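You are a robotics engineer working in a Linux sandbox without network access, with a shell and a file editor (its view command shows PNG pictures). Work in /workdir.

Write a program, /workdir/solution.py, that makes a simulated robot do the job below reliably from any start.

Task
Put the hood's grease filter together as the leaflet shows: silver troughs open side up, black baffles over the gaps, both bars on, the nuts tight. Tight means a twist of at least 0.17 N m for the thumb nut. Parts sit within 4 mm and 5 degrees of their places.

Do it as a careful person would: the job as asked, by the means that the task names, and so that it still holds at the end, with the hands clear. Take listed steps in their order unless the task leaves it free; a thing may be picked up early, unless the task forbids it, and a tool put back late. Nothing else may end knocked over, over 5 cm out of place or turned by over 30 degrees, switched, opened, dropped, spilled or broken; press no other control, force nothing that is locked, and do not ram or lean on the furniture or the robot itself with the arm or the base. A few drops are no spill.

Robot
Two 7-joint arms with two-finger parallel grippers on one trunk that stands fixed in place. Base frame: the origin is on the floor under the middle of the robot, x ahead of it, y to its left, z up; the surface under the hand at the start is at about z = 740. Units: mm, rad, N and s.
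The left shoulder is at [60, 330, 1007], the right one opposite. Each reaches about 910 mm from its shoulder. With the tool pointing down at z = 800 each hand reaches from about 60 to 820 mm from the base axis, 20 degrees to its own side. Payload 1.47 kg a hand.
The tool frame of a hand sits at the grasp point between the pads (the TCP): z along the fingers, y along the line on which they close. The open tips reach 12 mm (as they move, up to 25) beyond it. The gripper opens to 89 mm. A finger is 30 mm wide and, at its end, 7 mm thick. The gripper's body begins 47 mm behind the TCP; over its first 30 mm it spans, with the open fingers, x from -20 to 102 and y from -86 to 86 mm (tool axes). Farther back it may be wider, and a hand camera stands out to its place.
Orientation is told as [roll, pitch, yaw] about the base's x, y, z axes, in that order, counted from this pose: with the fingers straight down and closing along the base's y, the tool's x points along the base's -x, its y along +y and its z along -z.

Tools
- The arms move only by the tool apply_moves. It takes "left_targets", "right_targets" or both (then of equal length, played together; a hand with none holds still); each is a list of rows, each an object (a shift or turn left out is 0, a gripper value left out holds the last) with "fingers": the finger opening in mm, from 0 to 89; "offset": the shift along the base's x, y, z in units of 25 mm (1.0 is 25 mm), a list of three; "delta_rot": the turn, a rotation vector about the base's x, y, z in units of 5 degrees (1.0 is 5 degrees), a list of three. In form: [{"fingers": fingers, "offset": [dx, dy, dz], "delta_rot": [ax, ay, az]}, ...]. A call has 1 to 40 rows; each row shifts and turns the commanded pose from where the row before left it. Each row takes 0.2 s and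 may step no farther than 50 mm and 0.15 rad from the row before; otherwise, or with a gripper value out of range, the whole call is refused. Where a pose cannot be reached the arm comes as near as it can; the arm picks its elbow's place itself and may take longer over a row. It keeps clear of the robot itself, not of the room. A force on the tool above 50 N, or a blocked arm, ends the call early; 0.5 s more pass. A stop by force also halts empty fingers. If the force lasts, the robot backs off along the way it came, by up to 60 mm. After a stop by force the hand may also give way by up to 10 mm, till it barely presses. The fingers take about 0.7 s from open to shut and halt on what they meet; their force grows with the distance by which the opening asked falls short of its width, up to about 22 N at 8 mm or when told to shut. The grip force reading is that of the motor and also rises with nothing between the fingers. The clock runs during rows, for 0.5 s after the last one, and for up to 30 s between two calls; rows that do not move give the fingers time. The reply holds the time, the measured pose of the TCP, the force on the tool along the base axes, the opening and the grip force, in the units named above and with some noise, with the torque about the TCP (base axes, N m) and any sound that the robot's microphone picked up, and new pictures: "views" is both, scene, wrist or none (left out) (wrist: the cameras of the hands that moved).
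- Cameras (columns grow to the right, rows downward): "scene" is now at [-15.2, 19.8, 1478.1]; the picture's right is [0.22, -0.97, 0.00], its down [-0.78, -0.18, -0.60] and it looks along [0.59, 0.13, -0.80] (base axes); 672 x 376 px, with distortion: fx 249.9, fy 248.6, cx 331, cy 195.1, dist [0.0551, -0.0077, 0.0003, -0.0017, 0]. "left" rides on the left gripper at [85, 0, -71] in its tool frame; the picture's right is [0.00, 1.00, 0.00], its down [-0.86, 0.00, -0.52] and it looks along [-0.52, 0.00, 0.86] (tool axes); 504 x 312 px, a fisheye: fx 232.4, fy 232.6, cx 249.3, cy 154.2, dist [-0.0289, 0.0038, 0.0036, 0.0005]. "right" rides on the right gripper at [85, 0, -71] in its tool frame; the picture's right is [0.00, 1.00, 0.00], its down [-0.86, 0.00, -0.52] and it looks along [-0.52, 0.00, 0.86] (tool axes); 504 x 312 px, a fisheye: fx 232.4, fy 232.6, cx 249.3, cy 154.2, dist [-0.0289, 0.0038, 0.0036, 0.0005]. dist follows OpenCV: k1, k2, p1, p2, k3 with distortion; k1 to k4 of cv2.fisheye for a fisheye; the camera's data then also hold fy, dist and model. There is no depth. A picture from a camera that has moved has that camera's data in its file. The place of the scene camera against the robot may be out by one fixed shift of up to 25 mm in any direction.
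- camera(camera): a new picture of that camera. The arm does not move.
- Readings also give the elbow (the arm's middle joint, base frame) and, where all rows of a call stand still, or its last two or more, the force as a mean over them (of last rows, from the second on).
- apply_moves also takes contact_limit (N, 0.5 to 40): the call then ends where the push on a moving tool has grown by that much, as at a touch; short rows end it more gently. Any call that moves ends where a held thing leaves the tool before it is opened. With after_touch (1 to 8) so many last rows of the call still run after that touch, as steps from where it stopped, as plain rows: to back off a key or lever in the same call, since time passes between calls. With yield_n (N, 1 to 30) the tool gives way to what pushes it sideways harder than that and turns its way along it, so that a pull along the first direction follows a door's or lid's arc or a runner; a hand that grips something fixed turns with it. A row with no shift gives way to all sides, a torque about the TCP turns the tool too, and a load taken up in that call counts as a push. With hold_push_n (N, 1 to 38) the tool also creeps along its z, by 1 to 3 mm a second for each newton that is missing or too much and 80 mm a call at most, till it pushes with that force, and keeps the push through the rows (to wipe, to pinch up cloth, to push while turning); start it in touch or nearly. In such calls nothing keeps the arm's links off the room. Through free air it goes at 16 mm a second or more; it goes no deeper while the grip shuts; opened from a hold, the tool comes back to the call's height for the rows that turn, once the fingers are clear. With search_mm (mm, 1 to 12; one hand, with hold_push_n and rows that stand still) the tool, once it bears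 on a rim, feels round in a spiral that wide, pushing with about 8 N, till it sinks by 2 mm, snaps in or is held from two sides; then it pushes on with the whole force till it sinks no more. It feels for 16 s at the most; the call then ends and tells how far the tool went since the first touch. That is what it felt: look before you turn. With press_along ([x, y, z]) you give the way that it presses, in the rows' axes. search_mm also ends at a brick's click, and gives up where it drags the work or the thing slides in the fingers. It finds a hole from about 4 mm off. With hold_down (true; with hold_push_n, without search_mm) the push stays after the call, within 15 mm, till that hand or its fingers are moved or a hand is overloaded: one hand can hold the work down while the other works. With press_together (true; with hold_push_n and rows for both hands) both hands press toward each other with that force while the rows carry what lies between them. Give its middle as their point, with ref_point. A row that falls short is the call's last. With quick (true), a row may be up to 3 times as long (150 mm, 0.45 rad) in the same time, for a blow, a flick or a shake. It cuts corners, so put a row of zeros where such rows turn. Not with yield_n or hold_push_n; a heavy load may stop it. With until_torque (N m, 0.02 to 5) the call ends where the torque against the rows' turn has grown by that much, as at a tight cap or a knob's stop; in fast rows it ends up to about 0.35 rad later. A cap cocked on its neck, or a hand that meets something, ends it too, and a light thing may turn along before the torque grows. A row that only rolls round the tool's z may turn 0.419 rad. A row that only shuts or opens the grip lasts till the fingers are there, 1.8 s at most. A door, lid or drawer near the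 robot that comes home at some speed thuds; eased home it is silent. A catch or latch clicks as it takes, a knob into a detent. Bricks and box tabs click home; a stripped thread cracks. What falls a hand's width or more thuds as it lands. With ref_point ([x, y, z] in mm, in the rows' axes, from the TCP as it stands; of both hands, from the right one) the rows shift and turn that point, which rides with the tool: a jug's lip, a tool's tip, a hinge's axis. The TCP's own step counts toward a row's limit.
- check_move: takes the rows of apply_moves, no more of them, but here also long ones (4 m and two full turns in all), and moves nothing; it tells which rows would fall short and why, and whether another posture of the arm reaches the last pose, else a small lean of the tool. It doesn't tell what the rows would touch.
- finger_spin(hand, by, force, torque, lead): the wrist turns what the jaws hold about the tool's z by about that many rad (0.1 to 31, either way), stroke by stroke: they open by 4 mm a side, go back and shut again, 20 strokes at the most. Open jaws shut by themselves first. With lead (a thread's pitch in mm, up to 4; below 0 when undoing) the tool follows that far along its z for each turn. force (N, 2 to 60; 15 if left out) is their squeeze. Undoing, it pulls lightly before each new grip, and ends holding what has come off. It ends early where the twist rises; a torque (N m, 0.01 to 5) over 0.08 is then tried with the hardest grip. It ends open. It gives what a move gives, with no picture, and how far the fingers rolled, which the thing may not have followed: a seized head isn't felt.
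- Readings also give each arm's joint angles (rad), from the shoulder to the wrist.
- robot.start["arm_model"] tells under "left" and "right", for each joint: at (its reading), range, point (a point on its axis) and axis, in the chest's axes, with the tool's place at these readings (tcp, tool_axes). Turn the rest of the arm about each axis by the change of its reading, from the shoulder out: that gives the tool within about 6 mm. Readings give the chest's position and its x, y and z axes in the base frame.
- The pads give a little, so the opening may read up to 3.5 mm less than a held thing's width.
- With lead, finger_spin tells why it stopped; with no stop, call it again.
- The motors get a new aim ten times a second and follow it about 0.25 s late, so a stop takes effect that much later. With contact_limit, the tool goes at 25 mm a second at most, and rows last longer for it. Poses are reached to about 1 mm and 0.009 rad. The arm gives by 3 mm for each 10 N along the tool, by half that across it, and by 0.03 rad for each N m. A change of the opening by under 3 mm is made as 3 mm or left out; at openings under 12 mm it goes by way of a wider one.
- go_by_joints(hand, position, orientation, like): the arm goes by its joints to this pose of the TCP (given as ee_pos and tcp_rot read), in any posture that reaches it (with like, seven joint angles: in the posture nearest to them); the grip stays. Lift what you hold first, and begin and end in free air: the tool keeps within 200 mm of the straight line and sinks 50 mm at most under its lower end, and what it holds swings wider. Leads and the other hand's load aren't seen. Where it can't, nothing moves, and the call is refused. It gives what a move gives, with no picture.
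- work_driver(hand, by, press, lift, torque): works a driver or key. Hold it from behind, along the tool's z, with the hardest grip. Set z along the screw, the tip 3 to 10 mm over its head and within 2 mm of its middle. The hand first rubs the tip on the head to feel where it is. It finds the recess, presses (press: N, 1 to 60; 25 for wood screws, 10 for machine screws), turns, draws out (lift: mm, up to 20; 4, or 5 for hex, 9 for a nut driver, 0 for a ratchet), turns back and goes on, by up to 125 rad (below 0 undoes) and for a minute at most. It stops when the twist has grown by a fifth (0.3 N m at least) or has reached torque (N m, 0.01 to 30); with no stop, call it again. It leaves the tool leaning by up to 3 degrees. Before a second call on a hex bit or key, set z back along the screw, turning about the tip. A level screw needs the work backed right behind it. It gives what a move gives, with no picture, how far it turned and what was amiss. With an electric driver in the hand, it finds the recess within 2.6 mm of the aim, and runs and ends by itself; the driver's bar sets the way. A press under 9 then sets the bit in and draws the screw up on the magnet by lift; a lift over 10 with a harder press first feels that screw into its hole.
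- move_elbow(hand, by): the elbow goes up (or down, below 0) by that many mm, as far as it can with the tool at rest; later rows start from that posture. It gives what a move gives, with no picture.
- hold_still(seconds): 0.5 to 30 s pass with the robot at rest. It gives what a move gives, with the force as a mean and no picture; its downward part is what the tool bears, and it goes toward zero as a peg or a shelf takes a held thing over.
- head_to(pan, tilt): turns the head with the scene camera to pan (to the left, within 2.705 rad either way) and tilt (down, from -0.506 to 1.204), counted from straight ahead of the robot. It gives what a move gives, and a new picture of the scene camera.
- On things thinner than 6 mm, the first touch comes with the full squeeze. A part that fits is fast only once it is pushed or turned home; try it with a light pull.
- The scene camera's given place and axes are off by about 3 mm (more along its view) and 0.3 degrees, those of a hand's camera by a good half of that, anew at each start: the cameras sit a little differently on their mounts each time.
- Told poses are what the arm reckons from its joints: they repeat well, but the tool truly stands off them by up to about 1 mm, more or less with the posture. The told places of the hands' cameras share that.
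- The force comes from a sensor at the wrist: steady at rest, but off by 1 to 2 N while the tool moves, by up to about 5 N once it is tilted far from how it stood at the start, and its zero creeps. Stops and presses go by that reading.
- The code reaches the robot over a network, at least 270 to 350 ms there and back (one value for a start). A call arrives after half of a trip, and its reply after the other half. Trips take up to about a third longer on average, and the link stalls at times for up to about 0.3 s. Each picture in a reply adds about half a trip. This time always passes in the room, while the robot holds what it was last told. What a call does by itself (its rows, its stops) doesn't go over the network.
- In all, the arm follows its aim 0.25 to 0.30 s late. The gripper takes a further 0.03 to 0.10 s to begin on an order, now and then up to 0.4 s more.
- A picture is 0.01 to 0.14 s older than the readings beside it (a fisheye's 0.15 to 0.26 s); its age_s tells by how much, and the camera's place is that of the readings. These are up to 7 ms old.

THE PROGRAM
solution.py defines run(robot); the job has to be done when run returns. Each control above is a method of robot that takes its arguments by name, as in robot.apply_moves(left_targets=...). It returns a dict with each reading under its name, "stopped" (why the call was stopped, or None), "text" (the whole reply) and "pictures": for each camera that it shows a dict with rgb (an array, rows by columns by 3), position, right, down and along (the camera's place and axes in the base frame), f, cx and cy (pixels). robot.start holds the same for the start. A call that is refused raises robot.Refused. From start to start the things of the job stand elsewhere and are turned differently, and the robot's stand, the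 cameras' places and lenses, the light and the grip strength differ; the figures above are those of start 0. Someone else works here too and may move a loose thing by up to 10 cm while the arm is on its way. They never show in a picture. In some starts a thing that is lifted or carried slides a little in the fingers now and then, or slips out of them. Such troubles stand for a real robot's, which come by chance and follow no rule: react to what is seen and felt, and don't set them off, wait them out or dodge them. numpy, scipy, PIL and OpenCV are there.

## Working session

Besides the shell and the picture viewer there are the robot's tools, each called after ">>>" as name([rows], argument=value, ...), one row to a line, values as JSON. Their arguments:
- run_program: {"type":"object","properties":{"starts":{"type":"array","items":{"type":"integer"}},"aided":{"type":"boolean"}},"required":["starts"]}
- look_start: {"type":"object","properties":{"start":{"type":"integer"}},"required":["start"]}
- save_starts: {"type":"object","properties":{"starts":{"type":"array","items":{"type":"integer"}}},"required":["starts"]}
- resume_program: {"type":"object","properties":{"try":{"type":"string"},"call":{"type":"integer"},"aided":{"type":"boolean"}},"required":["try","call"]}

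Start 0 reads:
time: 0.0
left_ee_pos: [437.8, 150.3, 996.4]
left_tcp_rot: [0.003, 0.002, 0.0]
left_wrist_force: [0.0, 0.0, 0.0]
left_ft_torque: [0.0, 0.0, 0.0]
left_gripper_width: 88.9
left_finger_force: 0.1
left_joint angles: [0.663, -0.19, -0.202, 2.154, -0.044, 1.176, -2.662]
left_elbow: [62.9, 340.9, 1304.1]
right_ee_pos: [403.4, -226.6, 1069.1]
right_tcp_rot: [0.0, 0.0, 0.002]
right_wrist_force: [0.0, 0.0, 0.0]
right_ft_torque: [0.0, 0.0, 0.0]
right_gripper_width: 88.9
right_finger_force: 0.0
right_joint angles: [1.127, -0.538, -0.635, 2.135, -0.311, 1.461, -2.545]
right_elbow: [38.9, -446.0, 1280.0]
chest position: [0.1, 0.1, 1006.9]
chest axes: [[1.0, 0.0004, 0.0], [-0.0004, 1.0, 0.0], [0.0, 0.0, 1.0]]
head pan, tilt: [0.223, 0.927]
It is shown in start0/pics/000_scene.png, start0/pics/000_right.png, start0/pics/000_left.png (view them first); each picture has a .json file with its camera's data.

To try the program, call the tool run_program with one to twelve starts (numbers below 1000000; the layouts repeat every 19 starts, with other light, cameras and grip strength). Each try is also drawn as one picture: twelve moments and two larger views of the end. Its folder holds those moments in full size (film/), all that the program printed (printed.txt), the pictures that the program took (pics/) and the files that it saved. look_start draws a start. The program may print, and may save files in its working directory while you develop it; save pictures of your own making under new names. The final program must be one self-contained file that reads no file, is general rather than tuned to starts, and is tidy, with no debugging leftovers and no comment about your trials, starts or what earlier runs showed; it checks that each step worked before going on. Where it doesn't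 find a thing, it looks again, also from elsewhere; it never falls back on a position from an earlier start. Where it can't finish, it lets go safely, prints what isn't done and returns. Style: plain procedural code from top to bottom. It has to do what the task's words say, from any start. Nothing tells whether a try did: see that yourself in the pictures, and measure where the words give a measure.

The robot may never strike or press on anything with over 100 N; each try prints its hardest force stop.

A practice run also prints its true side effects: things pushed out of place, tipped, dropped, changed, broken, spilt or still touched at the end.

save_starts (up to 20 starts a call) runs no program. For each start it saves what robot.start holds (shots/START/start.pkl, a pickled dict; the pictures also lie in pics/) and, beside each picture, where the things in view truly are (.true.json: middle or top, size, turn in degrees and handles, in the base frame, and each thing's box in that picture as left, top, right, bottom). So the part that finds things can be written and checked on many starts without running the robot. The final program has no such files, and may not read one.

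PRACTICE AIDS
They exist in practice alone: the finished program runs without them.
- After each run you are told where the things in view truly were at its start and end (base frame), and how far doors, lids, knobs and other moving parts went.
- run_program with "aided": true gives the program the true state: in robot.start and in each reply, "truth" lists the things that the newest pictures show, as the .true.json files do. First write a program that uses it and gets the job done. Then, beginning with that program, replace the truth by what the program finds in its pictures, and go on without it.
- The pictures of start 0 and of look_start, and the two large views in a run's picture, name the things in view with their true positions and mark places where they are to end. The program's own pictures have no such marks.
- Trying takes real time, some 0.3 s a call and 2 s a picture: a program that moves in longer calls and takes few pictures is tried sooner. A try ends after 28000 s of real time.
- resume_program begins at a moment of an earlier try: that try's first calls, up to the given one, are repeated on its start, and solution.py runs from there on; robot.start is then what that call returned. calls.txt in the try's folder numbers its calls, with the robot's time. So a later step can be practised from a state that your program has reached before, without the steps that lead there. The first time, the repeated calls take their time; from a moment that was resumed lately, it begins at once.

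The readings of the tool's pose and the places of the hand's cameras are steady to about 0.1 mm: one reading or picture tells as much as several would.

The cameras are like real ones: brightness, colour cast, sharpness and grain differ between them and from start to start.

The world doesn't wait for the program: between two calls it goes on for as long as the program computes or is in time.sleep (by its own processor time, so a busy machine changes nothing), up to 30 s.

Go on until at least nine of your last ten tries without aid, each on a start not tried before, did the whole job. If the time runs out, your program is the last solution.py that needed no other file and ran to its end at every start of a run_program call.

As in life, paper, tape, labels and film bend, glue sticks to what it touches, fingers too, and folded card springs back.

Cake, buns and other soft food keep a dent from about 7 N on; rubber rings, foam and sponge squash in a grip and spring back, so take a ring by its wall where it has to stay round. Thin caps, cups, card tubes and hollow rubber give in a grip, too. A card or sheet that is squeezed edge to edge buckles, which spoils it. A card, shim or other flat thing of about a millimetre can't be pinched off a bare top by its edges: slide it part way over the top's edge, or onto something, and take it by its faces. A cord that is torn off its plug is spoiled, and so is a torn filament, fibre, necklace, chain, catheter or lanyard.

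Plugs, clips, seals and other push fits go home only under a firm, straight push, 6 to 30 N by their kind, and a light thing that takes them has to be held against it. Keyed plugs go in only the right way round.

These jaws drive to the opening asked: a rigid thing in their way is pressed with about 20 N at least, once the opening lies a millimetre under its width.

```bash
cd /workdir; ls -laR . | head -50; cat start0/pics/*.json; nproc; free -g; python3 -V; pip list 2>/dev/null
```

```text
.:
total 16
drwxr-xr-x  4 agent agent 4096 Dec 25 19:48 .
drwxr-xr-x 22 root  root  4096 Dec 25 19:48 ..
drwxr-xr-x  2 agent agent 4096 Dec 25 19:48 pics
drwxr-xr-x  3 agent agent 4096 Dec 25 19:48 start0

./pics:
total 8
drwxr-xr-x 2 agent agent 4096 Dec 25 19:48 .
drwxr-xr-x 4 agent agent 4096 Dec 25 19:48 ..

./start0:
total 12
drwxr-xr-x 3 agent agent 4096 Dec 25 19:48 .
drwxr-xr-x 4 agent agent 4096 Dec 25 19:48 ..
drwxr-xr-x 2 agent agent 4096 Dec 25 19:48 pics

./start0/pics:
total 912
drwxr-xr-x 2 agent agent   4096 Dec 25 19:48 .
drwxr-xr-x 3 agent agent   4096 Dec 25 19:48 ..
-rw-r--r-- 1 agent agent    270 Jan  1  1970 000_left.json
-rw-r--r-- 1 agent agent 227876 Jan  1  1970 000_left.png
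-rw-r--r-- 1 agent agent    270 Jan  1  1970 000_right.json
-rw-r--r-- 1 agent agent 264276 Jan  1  1970 000_right.png
-rw-r--r-- 1 agent agent    273 Jan  1  1970 000_scene.json
-rw-r--r-- 1 agent agent 414056 Jan  1  1970 000_scene.png
{"position": [352.5, 149.2, 1068.1], "right": [-0.0001, 1.0, 0.0035], "down": [0.8566, -0.0017, 0.5161], "along": [0.5161, 0.0031, -0.8566], "f": 232.4, "cx": 249.3, "cy": 154.2, "fy": 232.6, "dist": [-0.0289, 0.0038, 0.0036, 0.0005], "model": "fisheye", "age_s": 0.191}{"position": [318.2, -226.6, 1140.0], "right": [-0.0011, 1.0, 0.0005], "down": [0.8562, 0.0007, 0.5167], "along": [0.5167, 0.0009, -0.8562], "f": 232.4, "cx": 249.3, "cy": 154.2, "fy": 232.6, "dist": [-0.0289, 0.0038, 0.0036, 0.0005], "model": "fisheye", "age_s": 0.212}{"position": [-15.2, 19.8, 1478.1], "right": [0.2226, -0.9749, 0.0], "down": [-0.7796, -0.178, -0.6004], "along": [0.5854, 0.1336, -0.7997], "f": 249.9, "cx": 331.0, "cy": 195.1, "fy": 248.6, "dist": [0.0551, -0.0077, 0.0003, -0.0017, 0], "model": "radial", "age_s": 0.037}2
               total        used        free      shared  buff/cache   available
Mem:               3           0           3           0           0           3
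Swap:              0           0           0
Python 3.13.15
```

View /workdir/start0/pics/000_scene.png

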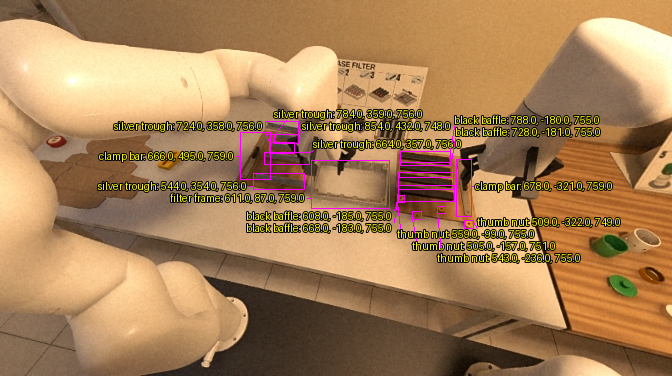

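View /workdir/start0/pics/000_right.png

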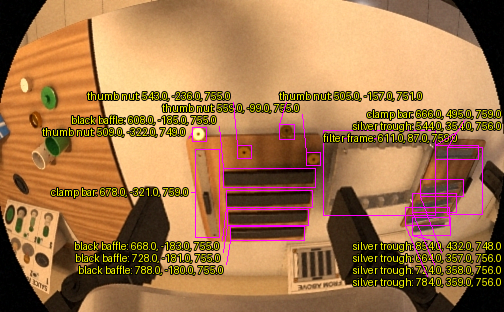

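View /workdir/start0/pics/000_left.png

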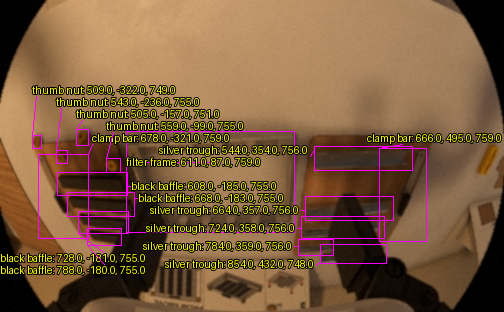

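>>> save_starts(starts=[0,1,2,3,4,5,6,7,8,9,10,11,12,13,14,15,16,17,18])

```text
shots/0: start.pkl, pics/000_scene.true.json, pics/000_right.true.json, pics/000_left.true.json
shots/1: start.pkl, pics/000_scene.true.json, pics/000_right.true.json, pics/000_left.true.json
shots/2: start.pkl, pics/000_scene.true.json, pics/000_right.true.json, pics/000_left.true.json
shots/3: start.pkl, pics/000_scene.true.json, pics/000_right.true.json, pics/000_left.true.json
shots/4: start.pkl, pics/000_scene.true.json, pics/000_right.true.json, pics/000_left.true.json
shots/5: start.pkl, pics/000_scene.true.json, pics/000_right.true.json, pics/000_left.true.json
shots/6: start.pkl, pics/000_scene.true.json, pics/000_right.true.json, pics/000_left.true.json
shots/7: start.pkl, pics/000_scene.true.json, pics/000_right.true.json, pics/000_left.true.json
shots/8: start.pkl, pics/000_scene.true.json, pics/000_right.true.json, pics/000_left.true.json
shots/9: start.pkl, pics/000_scene.true.json, pics/000_right.true.json, pics/000_left.true.json
shots/10: start.pkl, pics/000_scene.true.json, pics/000_right.true.json, pics/000_left.true.json
shots/11: start.pkl, pics/000_scene.true.json, pics/000_right.true.json, pics/000_left.true.json
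shots/12: start.pkl, pics/000_scene.true.json, pics/000_right.true.json, pics/000_left.true.json
shots/13: start.pkl, pics/000_scene.true.json, pics/000_right.true.json, pics/000_left.true.json
shots/14: start.pkl, pics/000_scene.true.json, pics/000_right.true.json, pics/000_left.true.json
shots/15: start.pkl, pics/000_scene.true.json, pics/000_right.true.json, pics/000_left.true.json
shots/16: start.pkl, pics/000_scene.true.json, pics/000_right.true.json, pics/000_left.true.json
shots/17: start.pkl, pics/000_scene.true.json, pics/000_right.true.json, pics/000_left.true.json
shots/18: start.pkl, pics/000_scene.true.json, pics/000_right.true.json, pics/000_left.true.json
```

>>> look_start(start=1)

```text
time: 0.0
left_ee_pos: [380.3, 93.6, 1059.8]
left_tcp_rot: [0.0, 0.0, 0.0]
left_wrist_force: [0.0, 0.0, 0.0]
left_ft_torque: [0.0, 0.0, 0.0]
left_gripper_width: 88.7
left_finger_force: 0.1
left_joint angles: [0.876, -0.281, -0.206, 2.058, -0.059, 1.36, -2.452]
left_elbow: [47.9, 360.9, 1303.0]
right_ee_pos: [394.7, -241.7, 1064.8]
right_tcp_rot: [0.0, 0.0, 0.002]
right_wrist_force: [0.0, 0.0, 0.0]
right_ft_torque: [0.0, 0.0, 0.0]
right_gripper_width: 88.7
right_finger_force: 0.1
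right_joint angles: [1.323, -0.702, -0.754, 2.168, -0.459, 1.531, -2.423]
right_elbow: [55.9, -493.9, 1256.0]
chest position: [-0.0, -0.0, 1007.0]
chest axes: [[1.0, 0.0004, 0.0], [-0.0004, 1.0, 0.0], [0.0, 0.0, 1.0]]
head pan, tilt: [-0.019, 0.897]
pictures: runs/002_start1/pics/000_scene.png, runs/002_start1/pics/000_right.png, runs/002_start1/pics/000_left.png
```

```bash
cd /workdir; ls shots/0 shots/0/pics; cat shots/0/pics/000_scene.true.json; python3 -c "
import pickle
s=pickle.load(open('shots/0/start.pkl','rb'))
for k,v in s.items():
    if k=='pictures':
        for c,p in v.items(): print(c,{a:(b if a!='rgb' else b.shape) for a,b in p.items()})
    else: print(k,v)
"
```

```text
shots/0:
pics
start.pkl

shots/0/pics:
000_left.json
000_left.png
000_left.true.json
000_right.json
000_right.png
000_right.true.json
000_scene.json
000_scene.png
000_scene.true.json
{"time_s": 0.0, "things": [{"name": "filter frame", "centre": [611.0, 87.0, 759.0], "size": [270.0, 200.0, 38.0], "yaw": 93.0, "tilt": 0, "foot_top_z": [740.0, 778.0], "box": [311, 160, 389, 208]}, {"name": "silver trough", "centre": [544.0, 354.0, 756.0], "size": [30.0, 190.0, 16.0], "yaw": 1.0, "tilt": 0, "foot_top_z": [748.0, 764.0], "box": [253, 173, 304, 189]}, {"name": "silver trough", "centre": [854.0, 432.0, 748.0], "size": [30.0, 190.0, 16.0], "yaw": 177.0, "tilt": 0, "foot_top_z": [740.0, 756.0], "box": [265, 121, 298, 134]}, {"name": "silver trough", "centre": [664.0, 357.0, 756.0], "size": [30.0, 190.0, 16.0], "yaw": 1.0, "tilt": 0, "foot_top_z": [748.0, 764.0], "box": [264, 152, 309, 164]}, {"name": "silver trough", "centre": [724.0, 358.0, 756.0], "size": [30.0, 190.0, 16.0], "yaw": 1.0, "tilt": 0, "foot_top_z": [748.0, 764.0], "box": [269, 142, 294, 153]}, {"name": "silver trough", "centre":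 [784.0, 359.0, 756.0], "size": [30.0, 190.0, 16.0], "yaw": 1.0, "tilt": 0, "foot_top_z": [748.0, 764.0], "box": [274, 134, 298, 143]}, {"name": "black baffle", "centre": [608.0, -185.0, 755.0], "size": [31.0, 190.0, 14.0], "yaw": 2.0, "tilt": 0, "foot_top_z": [748.0, 762.0], "box": [398, 185, 454, 201]}, {"name": "black baffle", "centre": [668.0, -183.0, 755.0], "size": [31.0, 190.0, 14.0], "yaw": 2.0, "tilt": 0, "foot_top_z": [748.0, 762.0], "box": [398, 172, 453, 189]}, {"name": "black baffle", "centre": [728.0, -181.0, 755.0], "size": [31.0, 190.0, 14.0], "yaw": 2.0, "tilt": 0, "foot_top_z": [748.0, 762.0], "box": [399, 162, 451, 177]}, {"name": "black baffle", "centre": [788.0, -180.0, 755.0], "size": [31.0, 190.0, 14.0], "yaw": 2.0, "tilt": 0, "foot_top_z": [748.0, 762.0], "box": [400, 151, 450, 165]}, {"name": "clamp bar", "centre": [666.0, 495.0, 759.0], "size": [268.0, 22.0, 22.0], "yaw": 1.0, "tilt": 0, "foot_top_z": [748.0, 770.0], "box": [240, 132, 270, 179]}, {"name": "clamp bar", "centre": [678.0, -321.0, 759.0], "size": [268.0, 22.0, 22.0], "yaw": 2.0, "tilt": 0, "foot_top_z": [748.0, 770.0], "box": [456, 159, 471, 216]}, {"name": "thumb nut", "centre": [559.0, -99.0, 755.0], "size": [25.0, 25.0, 15.0], "yaw": 116.0, "tilt": 0, "foot_top_z": [748.0, 763.0], "box": [397, 195, 404, 202]}, {"name": "thumb nut", "centre": [505.0, -157.0, 751.0], "size": [25.0, 25.0, 15.0], "yaw": 136.0, "tilt": 44, "foot_top_z": [734.0, 769.0], "box": [412, 211, 421, 219]}, {"name": "thumb nut", "centre": [543.0, -236.0, 755.0], "size": [25.0, 25.0, 15.0], "yaw": 80.0, "tilt": 0, "foot_top_z": [748.0, 763.0], "box": [437, 206, 445, 213]}, {"name": "thumb nut", "centre": [509.0, -322.0, 749.0], "size": [25.0, 25.0, 15.0], "yaw": 71.0, "tilt": 15, "foot_top_z": [738.0, 761.0], "box":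 [464, 220, 473, 228]}]}stopped None
text time: 0.0
left_ee_pos: [437.8, 150.3, 996.4]
left_tcp_rot: [0.003, 0.002, 0.0]
left_wrist_force: [0.0, 0.0, 0.0]
left_ft_torque: [0.0, 0.0, 0.0]
left_gripper_width: 88.9
left_finger_force: 0.1
left_joint angles: [0.663, -0.19, -0.202, 2.154, -0.044, 1.176, -2.662]
left_elbow: [62.9, 340.9, 1304.1]
right_ee_pos: [403.4, -226.6, 1069.1]
right_tcp_rot: [0.0, 0.0, 0.002]
right_wrist_force: [0.0, 0.0, 0.0]
right_ft_torque: [0.0, 0.0, 0.0]
right_gripper_width: 88.9
right_finger_force: 0.0
right_joint angles: [1.127, -0.538, -0.635, 2.135, -0.311, 1.461, -2.545]
right_elbow: [38.9, -446.0, 1280.0]
chest position: [0.1, 0.1, 1006.9]
chest axes: [[1.0, 0.0004, 0.0], [-0.0004, 1.0, 0.0], [0.0, 0.0, 1.0]]
head pan, tilt: [0.223, 0.927]
time 0.0
left_ee_pos [437.8, 150.3, 996.4]
left_tcp_rot [0.003, 0.002, 0.0]
left_wrist_force [0.0, 0.0, 0.0]
left_ft_torque [0.0, 0.0, 0.0]
left_gripper_width 88.9
left_finger_force 0.1
left_joint angles [0.663, -0.19, -0.202, 2.154, -0.044, 1.176, -2.662]
left_elbow [62.9, 340.9, 1304.1]
right_ee_pos [403.4, -226.6, 1069.1]
right_tcp_rot [0.0, 0.0, 0.002]
right_wrist_force [0.0, 0.0, 0.0]
right_ft_torque [0.0, 0.0, 0.0]
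right_gripper_width 88.9
right_finger_force 0.0
right_joint angles [1.127, -0.538, -0.635, 2.135, -0.311, 1.461, -2.545]
right_elbow [38.9, -446.0, 1280.0]
chest position [0.1, 0.1, 1006.9]
chest axes [[1.0, 0.0004, 0.0], [-0.0004, 1.0, 0.0], [0.0, 0.0, 1.0]]
head pan, tilt [0.223, 0.927]
scene {'position': array([ -15.2,   19.8, 1478.1]), 'right': array([ 0.2226, -0.9749,  0.    ]), 'down': array([-0.7796, -0.178 , -0.6004]), 'along': array([ 0.5854,  0.1336, -0.7997]), 'f': 249.9, 'cx': 331.0, 'cy': 195.1, 'fy': 248.6, 'dist': array([ 0.0551, -0.0077,  0.0003, -0.0017,  0.    ]), 'model': 'radial', 'age_s': 0.037, 'rgb': (376, 672, 3)}
right {'position': array([ 318.2, -226.6, 1140. ]), 'right': array([-1.1e-03,  1.0e+00,  5.0e-04]), 'down': array([8.562e-01, 7.000e-04, 5.167e-01]), 'along': array([ 0.5167,  0.0009, -0.8562]), 'f': 232.4, 'cx': 249.3, 'cy': 154.2, 'fy': 232.6, 'dist': array([-0.0289,  0.0038,  0.0036,  0.0005]), 'model': 'fisheye', 'age_s': 0.212, 'rgb': (312, 504, 3)}
left {'position': array([ 352.5,  149.2, 1068.1]), 'right': array([-1.0e-04,  1.0e+00,  3.5e-03]), 'down': array([ 0.8566, -0.0017,  0.5161]), 'along': array([ 0.5161,  0.0031, -0.8566]), 'f': 232.4, 'cx': 249.3, 'cy': 154.2, 'fy': 232.6, 'dist': array([-0.0289,  0.0038,  0.0036,  0.0005]), 'model': 'fisheye', 'age_s': 0.191, 'rgb': (312, 504, 3)}
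arm_model {'left': {'at': [0.66288, -0.19024, -0.20263, 2.15409, -0.04346, 1.1767, -2.6611], 'range': [[-3.05433, 3.05433], [-2.02458, 2.05949], [-3.05433, 3.05433], [-0.05236, 3.15905], [-3.05433, 3.05433], [-1.65806, 3.10669], [-3.05433, 3.05433]], 'point': [[60.0, 330.0, 0.0], [60.0, 330.0, 0.0], [16.3, 364.1, 287.7], [62.7, 341.3, 297.4], [370.9, 184.6, 236.5], [370.9, 184.6, 236.5], [438.2, 149.7, 139.3]], 'axis': [[0.0, 0.0, -1.0], [0.6154, 0.7882, 0.0], [0.149, -0.1163, -0.982], [0.447, 0.8937, -0.0381], [-0.8182, 0.4257, 0.3864], [0.4623, 0.8867, 0.002], [0.0015, -0.003, 1.0]], 'slides': [False, False, False, False, False, False, False], 'tcp': [438.0, 150.2, -10.5], 'tool_axes': [[-1.0, 0.0, 0.0015], [0.0, 1.0, 0.003], [-0.0015, 0.003, -1.0]]}, 'right': {'at': [1.12748, -0.53843, -0.63582, 2.13524, -0.31102, 1.46014, -2.54417], 'range': [[-3.05433, 3.05433], [-2.02458, 2.05949], [-3.05433, 3.05433], [-0.05236, 3.15905], [-3.05433, 3.05433], [-1.65806, 3.10669], [-3.05433, 3.05433]], 'point': [[60.0, -330.0, 0.0], [60.0, -330.0, 0.0], [-4.4, -465.7, 251.6], [39.3, -446.3, 273.2], [340.7, -269.7, 308.6], [340.7, -269.7, 308.6], [403.4, -226.8, 211.6]], 'axis': [[0.0, 0.0, 1.0], [-0.9033, 0.429, 0.0], [-0.22, -0.4632, 0.8585], [-0.508, 0.8057, 0.3045], [0.8213, 0.5597, -0.1108], [-0.5631, 0.8264, 0.0004], [-0.0005, 0.0001, -1.0]], 'slides': [False, False, False, False, False, False, False], 'tcp': [403.4, -226.8, 61.8], 'tool_axes': [[-1.0, -0.0008, 0.0005], [-0.0008, 1.0, 0.0001], [-0.0005, 0.0001, -1.0]]}}
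```

View /workdir/runs/002_start1/pics/000_scene.png

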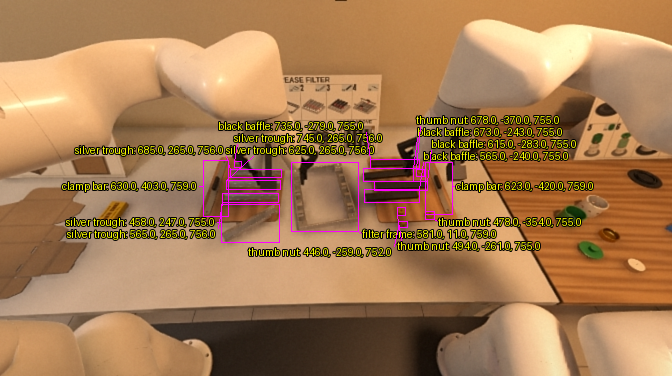

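```bash
cd /workdir; cat > list_truth.py <<'E'
import json,glob,pickle
for s in range(19):
    T={}
    for c in ['scene','left','right']:
        for t in json.load(open(f'shots/{s}/pics/000_{c}.true.json'))['things']:
            T[(t['name'],tuple(t['centre']))]=t
    st=pickle.load(open(f'shots/{s}/start.pkl','rb'))
    print('== start',s,st['left_ee_pos'],st['right_ee_pos'],st['head pan, tilt'])
    d={}
    for k,t in sorted(T.items()):
        d.setdefault(t['name'],[]).append('(%d,%d,%d|%d,%d)'%(*t['centre'],t['yaw'],t['tilt']))
        d.setdefault(t['name']+' size',set()).add(tuple(t['size']))
    for k,v in d.items():
        if 'size' not in k: print('  ',k[:8],len(v),' '.join(v), d[k+' size'])
E
python3 list_truth.py
```

```text
== start 0 [437.8, 150.3, 996.4] [403.4, -226.6, 1069.1] [0.223, 0.927]
   black ba 4 (608,-185,755|2,0) (668,-183,755|2,0) (728,-181,755|2,0) (788,-180,755|2,0) {(31.0, 190.0, 14.0)}
   clamp ba 2 (666,495,759|1,0) (678,-321,759|2,0) {(268.0, 22.0, 22.0)}
   filter f 1 (611,87,759|93,0) {(270.0, 200.0, 38.0)}
   silver t 5 (544,354,756|1,0) (664,357,756|1,0) (724,358,756|1,0) (784,359,756|1,0) (854,432,748|177,0) {(30.0, 190.0, 16.0)}
   thumb nu 4 (505,-157,751|136,44) (509,-322,749|71,15) (543,-236,755|80,0) (559,-99,755|116,0) {(25.0, 25.0, 15.0)}
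== start 1 [380.3, 93.6, 1059.8] [394.7, -241.7, 1064.8] [-0.019, 0.897]
   black ba 4 (565,-240,755|-176,0) (615,-283,755|1,0) (673,-243,755|-174,0) (735,-279,755|1,0) {(31.0, 190.0, 14.0)}
   clamp ba 2 (623,-420,759|1,0) (630,403,759|0,0) {(268.0, 22.0, 22.0)}
   filter f 1 (581,11,759|10,0) {(270.0, 200.0, 38.0)}
   silver t 5 (458,247,755|-146,6) (565,265,756|0,0) (625,265,756|0,0) (685,265,756|0,0) (745,265,756|0,0) {(30.0, 190.0, 16.0)}
   thumb nu 4 (446,-259,752|-86,90) (478,-354,755|-174,0) (494,-261,755|-89,0) (678,-370,755|-179,0) {(25.0, 25.0, 15.0)}
== start 2 [450.7, 106.1, 1032.4] [391.8, -244.8, 1054.5] [0.014, 0.901]
   black ba 4 (602,-258,755|1,0) (662,-257,755|1,0) (736,-235,755|-177,0) (782,-254,755|1,0) {(31.0, 190.0, 14.0)}
   clamp ba 2 (522,-387,759|0,0) (728,405,759|176,0) {(268.0, 22.0, 22.0)}
   filter f 1 (655,10,759|163,0) {(270.0, 200.0, 38.0)}
   silver t 5 (525,279,756|-1,0) (585,278,756|-1,0) (645,278,756|-1,0) (705,277,756|-1,0) (765,276,756|-1,0) {(30.0, 190.0, 16.0)}
   thumb nu 4 (507,-228,755|-93,0) (507,-165,755|-149,0) (539,-276,755|-32,0) (546,-171,755|-15,0) {(25.0, 25.0, 15.0)}
== start 3 [595.1, 259.8, 986.5] [550.5, -259.3, 993.5] [0.288, 0.71]
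   black ba 4 (646,-183,755|0,0) (706,-182,755|0,0) (766,-182,755|0,0) (826,-181,755|0,0) {(31.0, 190.0, 14.0)}
   clamp ba 2 (627,510,759|-175,0) (770,-323,759|175,0) {(268.0, 22.0, 22.0)}
   filter f 1 (682,91,759|-84,0) {(270.0, 200.0, 38.0)}
   silver t 5 (605,365,756|0,0) (665,365,756|0,0) (725,365,756|0,0) (785,365,756|0,0) (851,442,756|15,0) {(30.0, 190.0, 16.0)}
   thumb nu 4 (573,-190,755|-46,0) (586,-103,755|-90,0) (587,-268,755|-90,0) (897,-230,747|94,0) {(25.0, 25.0, 15.0)}
== start 4 [381.7, 88.0, 1071.2] [568.3, -290.9, 984.4] [-0.023, 0.88]
   black ba 4 (538,-240,755|8,0) (597,-232,755|8,0) (657,-224,755|8,0) (725,-217,755|-176,0) {(31.0, 190.0, 14.0)}
   clamp ba 2 (621,-368,759|8,0) (628,457,759|-1,0) {(268.0, 22.0, 22.0)}
   filter f 1 (629,41,759|-170,0) {(270.0, 200.0, 38.0)}
   silver t 5 (502,320,756|-1,0) (562,320,756|-1,0) (622,319,756|-1,0) (742,318,756|-1,0) (797,377,753|2,18) {(30.0, 190.0, 16.0)}
   thumb nu 4 (453,-372,751|11,45) (459,-180,755|-30,0) (475,-223,755|-82,0) (494,-283,755|-165,0) {(25.0, 25.0, 15.0)}
== start 5 [422.9, 186.6, 1013.2] [448.1, -223.9, 1077.7] [0.208, 0.918]
   black ba 4 (552,-172,755|-3,0) (611,-175,755|-3,0) (671,-178,755|-3,0) (731,-182,755|-3,0) {(31.0, 190.0, 14.0)}
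   clamp ba 2 (609,-313,759|-3,0) (618,506,759|-3,0) {(268.0, 22.0, 22.0)}
   filter f 1 (572,91,759|-90,0) {(270.0, 200.0, 38.0)}
   silver t 5 (486,375,756|-3,0) (546,372,756|-3,0) (605,368,756|-3,0) (665,365,756|-3,0) (742,373,756|-10,0) {(30.0, 190.0, 16.0)}
   thumb nu 4 (447,-74,752|-98,90) (462,-142,755|-8,0) (490,-198,755|-93,0) (509,-96,755|141,0) {(25.0, 25.0, 15.0)}
== start 6 [434.6, 158.7, 1038.2] [402.1, -228.5, 1091.0] [0.058, 0.899]
   black ba 4 (551,-235,755|5,0) (611,-230,755|5,0) (671,-225,755|5,0) (731,-221,755|5,0) {(31.0, 190.0, 14.0)}
   clamp ba 2 (606,452,759|3,0) (627,-367,759|5,0) {(268.0, 22.0, 22.0)}
   filter f 1 (591,38,759|-91,0) {(270.0, 200.0, 38.0)}
   silver t 5 (488,308,756|3,0) (548,311,756|3,0) (608,314,756|3,0) (667,317,756|3,0) (727,320,756|3,0) {(30.0, 190.0, 16.0)}
   thumb nu 4 (445,-270,752|92,90) (456,-323,751|84,46) (460,-199,755|-37,0) (460,-143,755|-66,0) {(25.0, 25.0, 15.0)}
== start 7 [449.3, 114.5, 1034.1] [407.0, -219.6, 1048.9] [0.07, 0.916]
   black ba 4 (565,-235,755|0,0) (625,-235,755|0,0) (685,-235,755|0,0) (745,-235,755|0,0) {(31.0, 190.0, 14.0)}
   clamp ba 2 (524,-370,759|-1,0) (638,461,759|7,0) {(268.0, 22.0, 22.0)}
   filter f 1 (589,57,759|-175,0) {(270.0, 200.0, 38.0)}
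   silver t 5 (485,293,756|-177,0) (557,323,756|3,0) (617,327,756|3,0) (677,330,756|3,0) (737,333,756|3,0) {(30.0, 190.0, 16.0)}
   thumb nu 4 (461,-320,749|-136,14) (476,-137,755|47,0) (505,-320,755|-90,0) (746,-374,755|134,0) {(25.0, 25.0, 15.0)}
== start 8 [375.3, 109.3, 1076.5] [410.8, -213.0, 1046.7] [0.005, 0.881]
   black ba 4 (565,-235,755|0,0) (625,-235,755|0,0) (685,-235,755|0,0) (745,-235,755|0,0) {(31.0, 190.0, 14.0)}
   clamp ba 2 (630,-373,759|0,0) (630,453,759|0,0) {(268.0, 22.0, 22.0)}
   filter f 1 (582,44,759|-7,0) {(270.0, 200.0, 38.0)}
   silver t 5 (454,329,752|0,17) (550,286,756|3,0) (625,315,756|0,0) (685,315,756|0,0) (765,265,756|176,0) {(30.0, 190.0, 16.0)}
   thumb nu 4 (459,-120,747|-118,0) (463,-293,751|168,45) (473,-230,755|-126,0) (509,-156,755|57,0) {(25.0, 25.0, 15.0)}
== start 9 [461.0, 44.1, 985.7] [476.8, -427.6, 997.0] [-0.12, 0.876]
   black ba 4 (557,-328,755|-3,0) (617,-331,755|-3,0) (677,-334,755|-3,0) (737,-337,755|-3,0) {(31.0, 190.0, 14.0)}
   clamp ba 2 (615,-469,759|-3,0) (646,353,759|-1,0) {(268.0, 22.0, 22.0)}
   filter f 1 (608,-64,759|-92,0) {(270.0, 200.0, 38.0)}
   silver t 5 (470,208,756|4,0) (530,213,756|4,0) (590,217,756|4,0) (649,222,756|4,0) (709,227,756|4,0) {(30.0, 190.0, 16.0)}
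   thumb nu 4 (444,-288,752|-84,90) (485,-234,755|10,0) (493,-410,755|-93,0) (517,-307,755|-92,0) {(25.0, 25.0, 15.0)}
== start 10 [435.3, 157.0, 1060.3] [397.9, -235.7, 1072.6] [0.033, 0.888]
   black ba 4 (561,-223,755|0,0) (621,-223,755|0,0) (681,-223,755|0,0) (741,-224,755|0,0) {(31.0, 190.0, 14.0)}
   clamp ba 2 (605,455,759|3,0) (625,-361,759|0,0) {(268.0, 22.0, 22.0)}
   filter f 1 (572,46,759|-94,0) {(270.0, 200.0, 38.0)}
   silver t 5 (487,311,756|3,0) (547,314,756|3,0) (607,317,756|3,0) (667,320,756|3,0) (727,323,756|3,0) {(30.0, 190.0, 16.0)}
   thumb nu 4 (458,-134,751|98,42) (459,-208,752|159,51) (466,-300,755|-90,0) (501,-142,755|-90,0) {(25.0, 25.0, 15.0)}
== start 11 [385.2, 71.4, 1075.0] [405.5, -222.8, 1064.0] [-0.01, 0.867]
   black ba 4 (559,-238,755|0,0) (619,-238,755|0,0) (679,-238,755|0,0) (739,-238,755|0,0) {(31.0, 190.0, 14.0)}
   clamp ba 2 (624,-376,759|0,0) (630,453,759|0,0) {(268.0, 22.0, 22.0)}
   filter f 1 (620,1,759|-173,0) {(270.0, 200.0, 38.0)}
   silver t 5 (505,315,756|0,0) (565,315,756|0,0) (625,315,756|0,0) (685,315,756|0,0) (745,315,756|0,0) {(30.0, 190.0, 16.0)}
   thumb nu 4 (467,-283,755|-171,0) (471,-179,755|-60,0) (792,-344,751|86,41) (792,-243,751|123,47) {(25.0, 25.0, 15.0)}
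== start 12 [375.8, 111.2, 1067.9] [420.4, -192.1, 1056.1] [0.152, 0.904]
   black ba 4 (565,-235,755|0,0) (625,-235,755|0,0) (685,-235,755|0,0) (745,-235,755|0,0) {(31.0, 190.0, 14.0)}
   clamp ba 2 (620,454,759|-1,0) (656,-372,759|-177,0) {(268.0, 22.0, 22.0)}
   filter f 1 (564,42,759|-93,0) {(270.0, 200.0, 38.0)}
   silver t 5 (492,319,756|-1,0) (552,318,756|-1,0) (629,322,756|-1,0) (672,315,756|-1,0) (732,313,756|-1,0) {(30.0, 190.0, 16.0)}
   thumb nu 4 (476,-132,755|176,0) (490,-210,755|-110,0) (505,-265,755|-90,0) (522,-165,755|97,0) {(25.0, 25.0, 15.0)}
== start 13 [487.3, 96.1, 994.1] [412.8, -208.8, 1075.0] [0.065, 0.894]
   black ba 4 (550,-232,755|-3,0) (610,-235,755|-3,0) (670,-238,755|-3,0) (730,-242,755|-3,0) {(31.0, 190.0, 14.0)}
   clamp ba 2 (607,-373,759|-3,0) (613,410,759|-2,0) {(268.0, 22.0, 22.0)}
   filter f 1 (613,25,759|179,0) {(270.0, 200.0, 38.0)}
   silver t 5 (485,275,756|-2,0) (545,274,756|-2,0) (605,272,756|-2,0) (665,270,756|-2,0) (725,269,756|-2,0) {(30.0, 190.0, 16.0)}
   thumb nu 4 (453,-128,751|-104,45) (460,-201,755|123,0) (500,-295,755|100,0) (787,-205,750|80,36) {(25.0, 25.0, 15.0)}
== start 14 [579.8, 221.3, 983.2] [463.2, -231.0, 1000.2] [0.007, 0.827]
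   black ba 4 (615,-235,755|0,0) (675,-235,755|0,0) (735,-235,755|0,0) (812,-208,755|-176,0) {(31.0, 190.0, 14.0)}
   clamp ba 2 (664,453,759|-2,0) (680,-373,759|0,0) {(268.0, 22.0, 22.0)}
   filter f 1 (658,43,759|-88,0) {(270.0, 200.0, 38.0)}
   silver t 5 (535,319,756|-2,0) (595,317,756|-2,0) (655,315,756|-2,0) (714,313,756|-2,0) (774,311,756|-2,0) {(30.0, 190.0, 16.0)}
   thumb nu 4 (500,-229,752|94,90) (511,-336,749|153,15) (512,-170,751|94,44) (535,-276,755|136,0) {(25.0, 25.0, 15.0)}
== start 15 [373.8, 118.1, 1088.6] [523.4, -328.2, 982.5] [-0.033, 0.906]
   black ba 4 (565,-235,755|0,0) (625,-235,755|0,0) (685,-235,755|0,0) (745,-235,755|0,0) {(31.0, 190.0, 14.0)}
   clamp ba 2 (550,459,759|-176,0) (593,-381,759|172,0) {(268.0, 22.0, 22.0)}
   filter f 1 (594,31,759|177,0) {(270.0, 200.0, 38.0)}
   silver t 5 (460,298,755|-32,6) (565,315,756|0,0) (625,315,756|0,0) (685,315,756|0,0) (745,315,756|0,0) {(30.0, 190.0, 16.0)}
   thumb nu 4 (461,-264,749|166,15) (505,-265,755|-90,0) (507,-196,755|-1,0) (517,-305,755|169,0) {(25.0, 25.0, 15.0)}
== start 16 [439.7, 144.2, 1053.5] [412.6, -209.6, 1053.8] [0.131, 0.904]
   black ba 4 (546,-231,755|-1,0) (606,-231,755|-1,0) (666,-232,755|-1,0) (726,-233,755|-1,0) {(31.0, 190.0, 14.0)}
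   clamp ba 2 (609,-369,759|-1,0) (630,453,759|0,0) {(268.0, 22.0, 22.0)}
   filter f 1 (572,47,759|-97,0) {(270.0, 200.0, 38.0)}
   silver t 5 (460,413,753|179,20) (565,315,756|0,0) (625,315,756|0,0) (685,315,756|0,0) (745,315,756|0,0) {(30.0, 190.0, 16.0)}
   thumb nu 4 (461,-197,755|-168,0) (467,-326,755|-112,0) (486,-260,755|-91,0) (487,-150,755|-91,0) {(25.0, 25.0, 15.0)}
== start 17 [430.2, 170.4, 1033.3] [441.3, -141.5, 1057.9] [0.188, 0.859]
   black ba 4 (601,-137,755|-2,0) (661,-139,755|-2,0) (721,-141,755|-2,0) (781,-143,755|-2,0) {(31.0, 190.0, 14.0)}
   clamp ba 2 (661,-277,759|-2,0) (680,553,759|0,0) {(268.0, 22.0, 22.0)}
   filter f 1 (640,140,759|-90,0) {(270.0, 200.0, 38.0)}
   silver t 5 (517,396,756|-150,7) (615,415,756|0,0) (662,397,756|-178,0) (735,415,756|0,0) (795,415,756|0,0) {(30.0, 190.0, 16.0)}
   thumb nu 4 (509,-173,755|122,0) (517,-220,755|88,0) (537,-93,755|9,0) (539,-32,755|-92,0) {(25.0, 25.0, 15.0)}
== start 18 [427.7, 176.5, 1020.4] [417.0, -200.9, 1057.6] [0.014, 0.888]
   black ba 4 (553,-222,755|-3,0) (613,-225,755|-3,0) (673,-229,755|-3,0) (733,-233,755|-3,0) {(31.0, 190.0, 14.0)}
   clamp ba 2 (610,-363,759|-3,0) (611,445,759|2,0) {(268.0, 22.0, 22.0)}
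   filter f 1 (590,40,759|-90,0) {(270.0, 200.0, 38.0)}
   silver t 5 (492,302,756|2,0) (552,305,756|2,0) (612,307,756|2,0) (672,310,756|2,0) (732,313,756|2,0) {(30.0, 190.0, 16.0)}
   thumb nu 4 (446,-188,752|-98,90) (448,-144,752|91,90) (467,-266,755|-161,0) (493,-315,755|-5,0) {(25.0, 25.0, 15.0)}
```

```bash
cd /workdir; mkdir -p tmp; cat > up.py <<'E'
import sys,cv2
# up.py in out scale [x0 y0 x1 y1]
im=cv2.imread(sys.argv[1]); s=float(sys.argv[3])
if len(sys.argv)>4:
    x0,y0,x1,y1=map(int,sys.argv[4:8]); im=im[y0:y1,x0:x1]
cv2.imwrite(sys.argv[2],cv2.resize(im,None,fx=s,fy=s,interpolation=cv2.INTER_CUBIC))
E
python3 up.py shots/1/pics/000_scene.png tmp/a.png 4 180 60 480 260; python3 up.py shots/3/pics/000_right.png tmp/b.png 2.5
```

```text
(no output)
```

View /workdir/tmp/a.png

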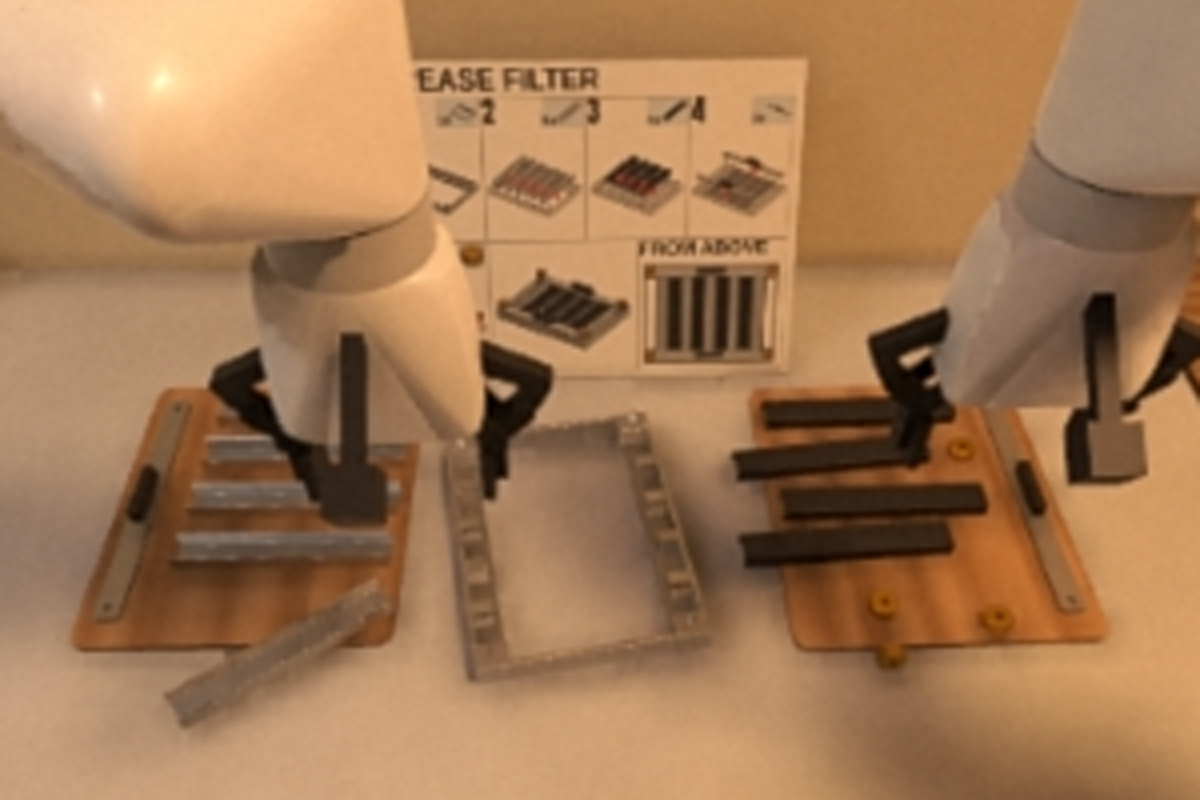

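View /workdir/tmp/b.png

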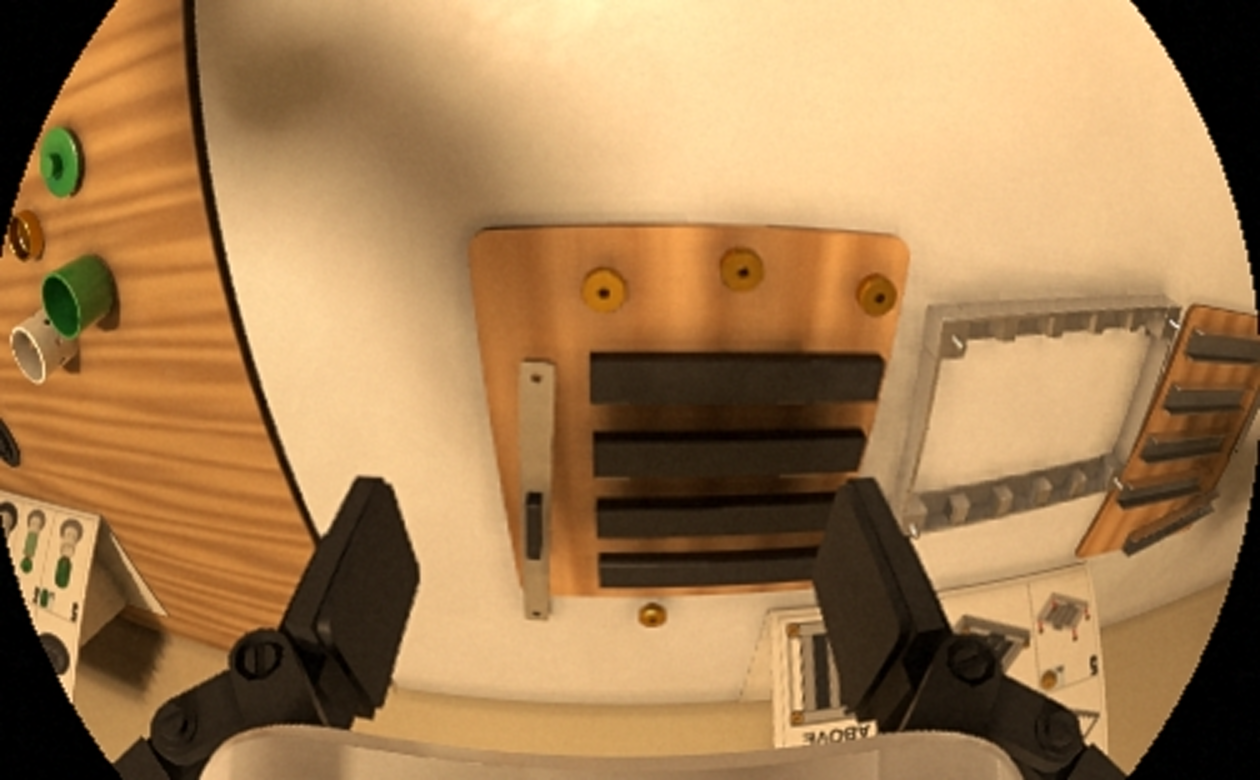

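```bash
cd /workdir; cat > lib0.py <<'E'
import numpy as np, cv2, json, pickle, time
from scipy.spatial.transform import Rotation as Rot
R0=np.diag([-1.,1.,-1.])
class S: pass
def pose(r,h):
    return np.array(r[h+'_ee_pos'],float), Rot.from_euler('xyz',r[h+'_tcp_rot']).as_matrix()@R0
def orient(yaw=0,pitch=0,roll=0):
    return Rot.from_euler('xyz',[roll,pitch,yaw],degrees=True).as_matrix()@R0
def rows_to(p0,Ra,p1,Rb,fingers=None,step=40,astep=0.14,n=None):
    d=np.array(p1,float)-p0; w=Rot.from_matrix(Rb@Ra.T).as_rotvec()
    if n is None: n=max(1,int(np.ceil(np.linalg.norm(d)/step)),int(np.ceil(np.linalg.norm(w)/astep)))
    row={'offset':(d/n/25).tolist(),'delta_rot':(np.degrees(w)/n/5).tolist()}
    if fingers is not None: row['fingers']=fingers
    return [dict(row) for _ in range(n)]
def move(robot,h,p,R=None,fingers=None,step=40,hold=0,**kw):
    p0,Ra=pose(S.r,h)
    if R is None: R=Ra
    rows=rows_to(p0,Ra,p,R,fingers,step)+[{} for _ in range(hold)]
    while rows:
        S.r=robot.apply_moves(**{h+'_targets':rows[:40]},**kw); rows=rows[40:]
    p1,R1=pose(S.r,h)
    print(h,'to',np.round(p,1),'at',p1,'rot err %.3f'%np.linalg.norm(Rot.from_matrix(R1@R.T).as_rotvec()),'F',S.r[h+'_wrist_force'],'w',S.r[h+'_gripper_width'],'stop',S.r['stopped'],'t',S.r['time'])
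    return S.r
def snap(robot,c,name=None):
    r=robot.camera(camera=c)
    return r['pictures'][c]
E
cat > exp1.py <<'E'
def run(robot):
    S.r=robot.start
    T=robot.start['truth']
    print(T if not isinstance(T,list) else T[:3])
    move(robot,'left',[400,400,1050],orient(0))
    move(robot,'right',[400,-400,1050],orient(0))
    r=robot.camera(camera='scene'); print(r.keys()); print(r['text'])
    r=robot.head_to(pan=0,tilt=0.7)
    # leaflet
    move(robot,'right',[600,-30,1000],orient(0,-30))
    snap(robot,'right')
    move(robot,'right',[750,-30,950],orient(0,-35))
    snap(robot,'right')
    move(robot,'right',[800,40,930],orient(0,-35))
    snap(robot,'right')
    move(robot,'right',[800,100,930],orient(0,-35))
    snap(robot,'right')
    # frame
    move(robot,'right',[640,11,900],orient(0,0))
    snap(robot,'right')
    move(robot,'right',[640,11,900],orient(0,30))
    snap(robot,'right')
    move(robot,'right',[560,-50,830],orient(0,0))
    snap(robot,'right')
    move(robot,'right',[560,-50,830],orient(-90,0))
    snap(robot,'right')
    move(robot,'right',[560,-50,830],orient(90,0))
    snap(robot,'right')
    move(robot,'right',[480,-270,830],orient(0,0))
    snap(robot,'right')
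    move(robot,'right',[480,-270,790],orient(0,0))
    snap(robot,'right')
    move(robot,'right',[560,-300,800],orient(-90,0))
    snap(robot,'right')
    move(robot,'left',[520,260,820],orient(0,0))
    snap(robot,'left')
    move(robot,'left',[600,360,800],orient(-90,0))
    snap(robot,'left')
    move(robot,'left',[600,400,820],orient(90,0))
    snap(robot,'left')
E
cat lib0.py exp1.py > solution.py
```

```text
(no output)
```

>>> run_program(starts=[1], aided=true)

```text
start 1: the program ran to its end; ended at 57 s after 34 calls; force stops 0; side effects: none; picture: runs/003_start1/film.png
truly, at the start (base frame, mm): filter frame middle [581.0, 11.0, 759.0], turned 10.0 degrees; silver trough middle [458.0, 247.0, 755.0], turned -146.0 degrees; silver trough middle [565.0, 265.0, 756.0], turned 0.0 degrees; silver trough middle [625.0, 265.0, 756.0], turned 0.0 degrees; silver trough middle [685.0, 265.0, 756.0], turned 0.0 degrees; silver trough middle [745.0, 265.0, 756.0], turned 0.0 degrees; black baffle middle [565.0, -240.0, 755.0], turned -176.0 degrees; black baffle middle [615.0, -283.0, 755.0], turned 1.0 degrees; black baffle middle [673.0, -243.0, 755.0], turned -174.0 degrees; black baffle middle [735.0, -279.0, 755.0], turned 1.0 degrees; clamp bar middle [630.0, 403.0, 759.0], turned 0.0 degrees; clamp bar middle [623.0, -420.0, 759.0], turned 1.0 degrees; thumb nut middle [678.0, -370.0, 755.0], turned -179.0 degrees; thumb nut middle [494.0, -261.0, 755.0], turned -89.0 degrees; thumb nut middle [446.0, -259.0, 752.0], turned -86.0 degrees; thumb nut middle [478.0, -354.0, 755.0], turned -174.0 degrees
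truly, at the end (base frame, mm): filter frame middle [581.0, 11.0, 759.0], turned 10.0 degrees; silver trough middle [381.0, 286.0, 748.0], turned -147.0 degrees; silver trough middle [565.0, 265.0, 756.0], turned 0.0 degrees; silver trough middle [625.0, 265.0, 756.0], turned 0.0 degrees; silver trough middle [685.0, 265.0, 756.0], turned 0.0 degrees; silver trough middle [745.0, 265.0, 756.0], turned 0.0 degrees; black baffle middle [565.0, -240.0, 755.0], turned -176.0 degrees; black baffle middle [615.0, -283.0, 755.0], turned 1.0 degrees; black baffle middle [673.0, -243.0, 755.0], turned -174.0 degrees; black baffle middle [735.0, -279.0, 755.0], turned 1.0 degrees; clamp bar middle [630.0, 403.0, 759.0], turned 0.0 degrees; clamp bar middle [623.0, -420.0, 759.0], turned 1.0 degrees; thumb nut middle [678.0, -370.0, 755.0], turned -179.0 degrees; thumb nut middle [494.0, -261.0, 755.0], turned -89.0 degrees; thumb nut middle [446.0, -259.0, 752.0], turned -86.0 degrees; thumb nut middle [478.0, -354.0, 755.0], turned -174.0 degrees
[{'name': 'filter frame', 'centre': [581.0, 11.0, 759.0], 'size': [270.0, 200.0, 38.0], 'yaw': 10.0, 'tilt': 0, 'foot_top_z': [740.0, 778.0]}, {'name': 'silver trough', 'centre': [458.0, 247.0, 755.0], 'size': [30.0, 190.0, 16.0], 'yaw': -146.0, 'tilt': 6, 'foot_top_z': [740.0, 770.0]}, {'name': 'silver trough', 'centre': [565.0, 265.0, 756.0], 'size': [30.0, 190.0, 16.0], 'yaw': 0.0, 'tilt': 0, 'foot_top_z': [748.0, 764.0]}]
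left to [ 400  400 1050] at [ 400.7  399.4 1050.1] rot err 0.003 F [0.3, 0.2, -0.3] w 88.7 stop None t 2.3
right to [ 400 -400 1050] at [ 400.7 -399.1 1050.8] rot err 0.000 F [0.4, -0.3, 0.0] w 88.7 stop None t 4.8
dict_keys(['stopped', 'text', 'taken', 'truth', 'pictures'])
taken
right to [ 600  -30 1000] at [599.2 -30.9 999.7] rot err 0.003 F [-0.6, -0.7, 0.0] w 88.7 stop None t 10.9
right to [750 -30 950] at [750.2 -29.6 949.8] rot err 0.003 F [-0.6, -0.4, 0.2] w 88.7 stop None t 13.9
right to [800  40 930] at [799.8  39.9 928.5] rot err 0.004 F [-0.5, -0.8, 0.3] w 88.7 stop None t 16.1
right to [800 100 930] at [798.5  52.7 930.5] rot err 0.005 F [-0.7, -0.8, 0.0] w 88.7 stop None t 17.8
right to [640  11 900] at [639.4  12.2 900.6] rot err 0.008 F [0.2, 0.2, 0.2] w 88.7 stop None t 20.4
right to [640  11 900] at [639.8  10.9 898.8] rot err 0.365 F [0.3, 0.2, 0.0] w 88.7 stop None t 22.5
right to [560 -50 830] at [560.4 -50.2 829.9] rot err 0.003 F [0.1, -0.1, 0.3] w 88.7 stop None t 25.7
right to [560 -50 830] at [560.5 -49.5 830. ] rot err 0.004 F [-0.1, -0.2, -0.4] w 88.7 stop None t 29.5
right to [560 -50 830] at [560.4 -50.1 830.8] rot err 0.006 F [0.2, 0.0, 0.2] w 88.7 stop None t 35.5
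right to [ 480 -270  830] at [ 480.2 -270.   829.2] rot err 0.003 F [0.3, -0.1, 0.4] w 88.7 stop None t 39.3
right to [ 480 -270  790] at [ 479.9 -269.2  790.2] rot err 0.004 F [0.1, -0.1, 0.4] w 88.7 stop None t 40.9
right to [ 560 -300  800] at [ 514.9 -282.7  793.8] rot err 0.892 F [0.1, -0.1, 0.5] w 88.7 stop None t 43.6
left to [520 260 820] at [520.2 260.1 819.5] rot err 0.002 F [0.3, 0.0, 0.2] w 88.7 stop None t 46.9
left to [600 360 800] at [558.3 310.  808.6] rot err 0.796 F [0.8, 0.4, 0.2] w 88.7 stop None t 50.8
left to [600 400 820] at [601.1 401.1 821. ] rot err 0.004 F [0.1, 0.3, -0.2] w 88.7 stop None t 56.4
```

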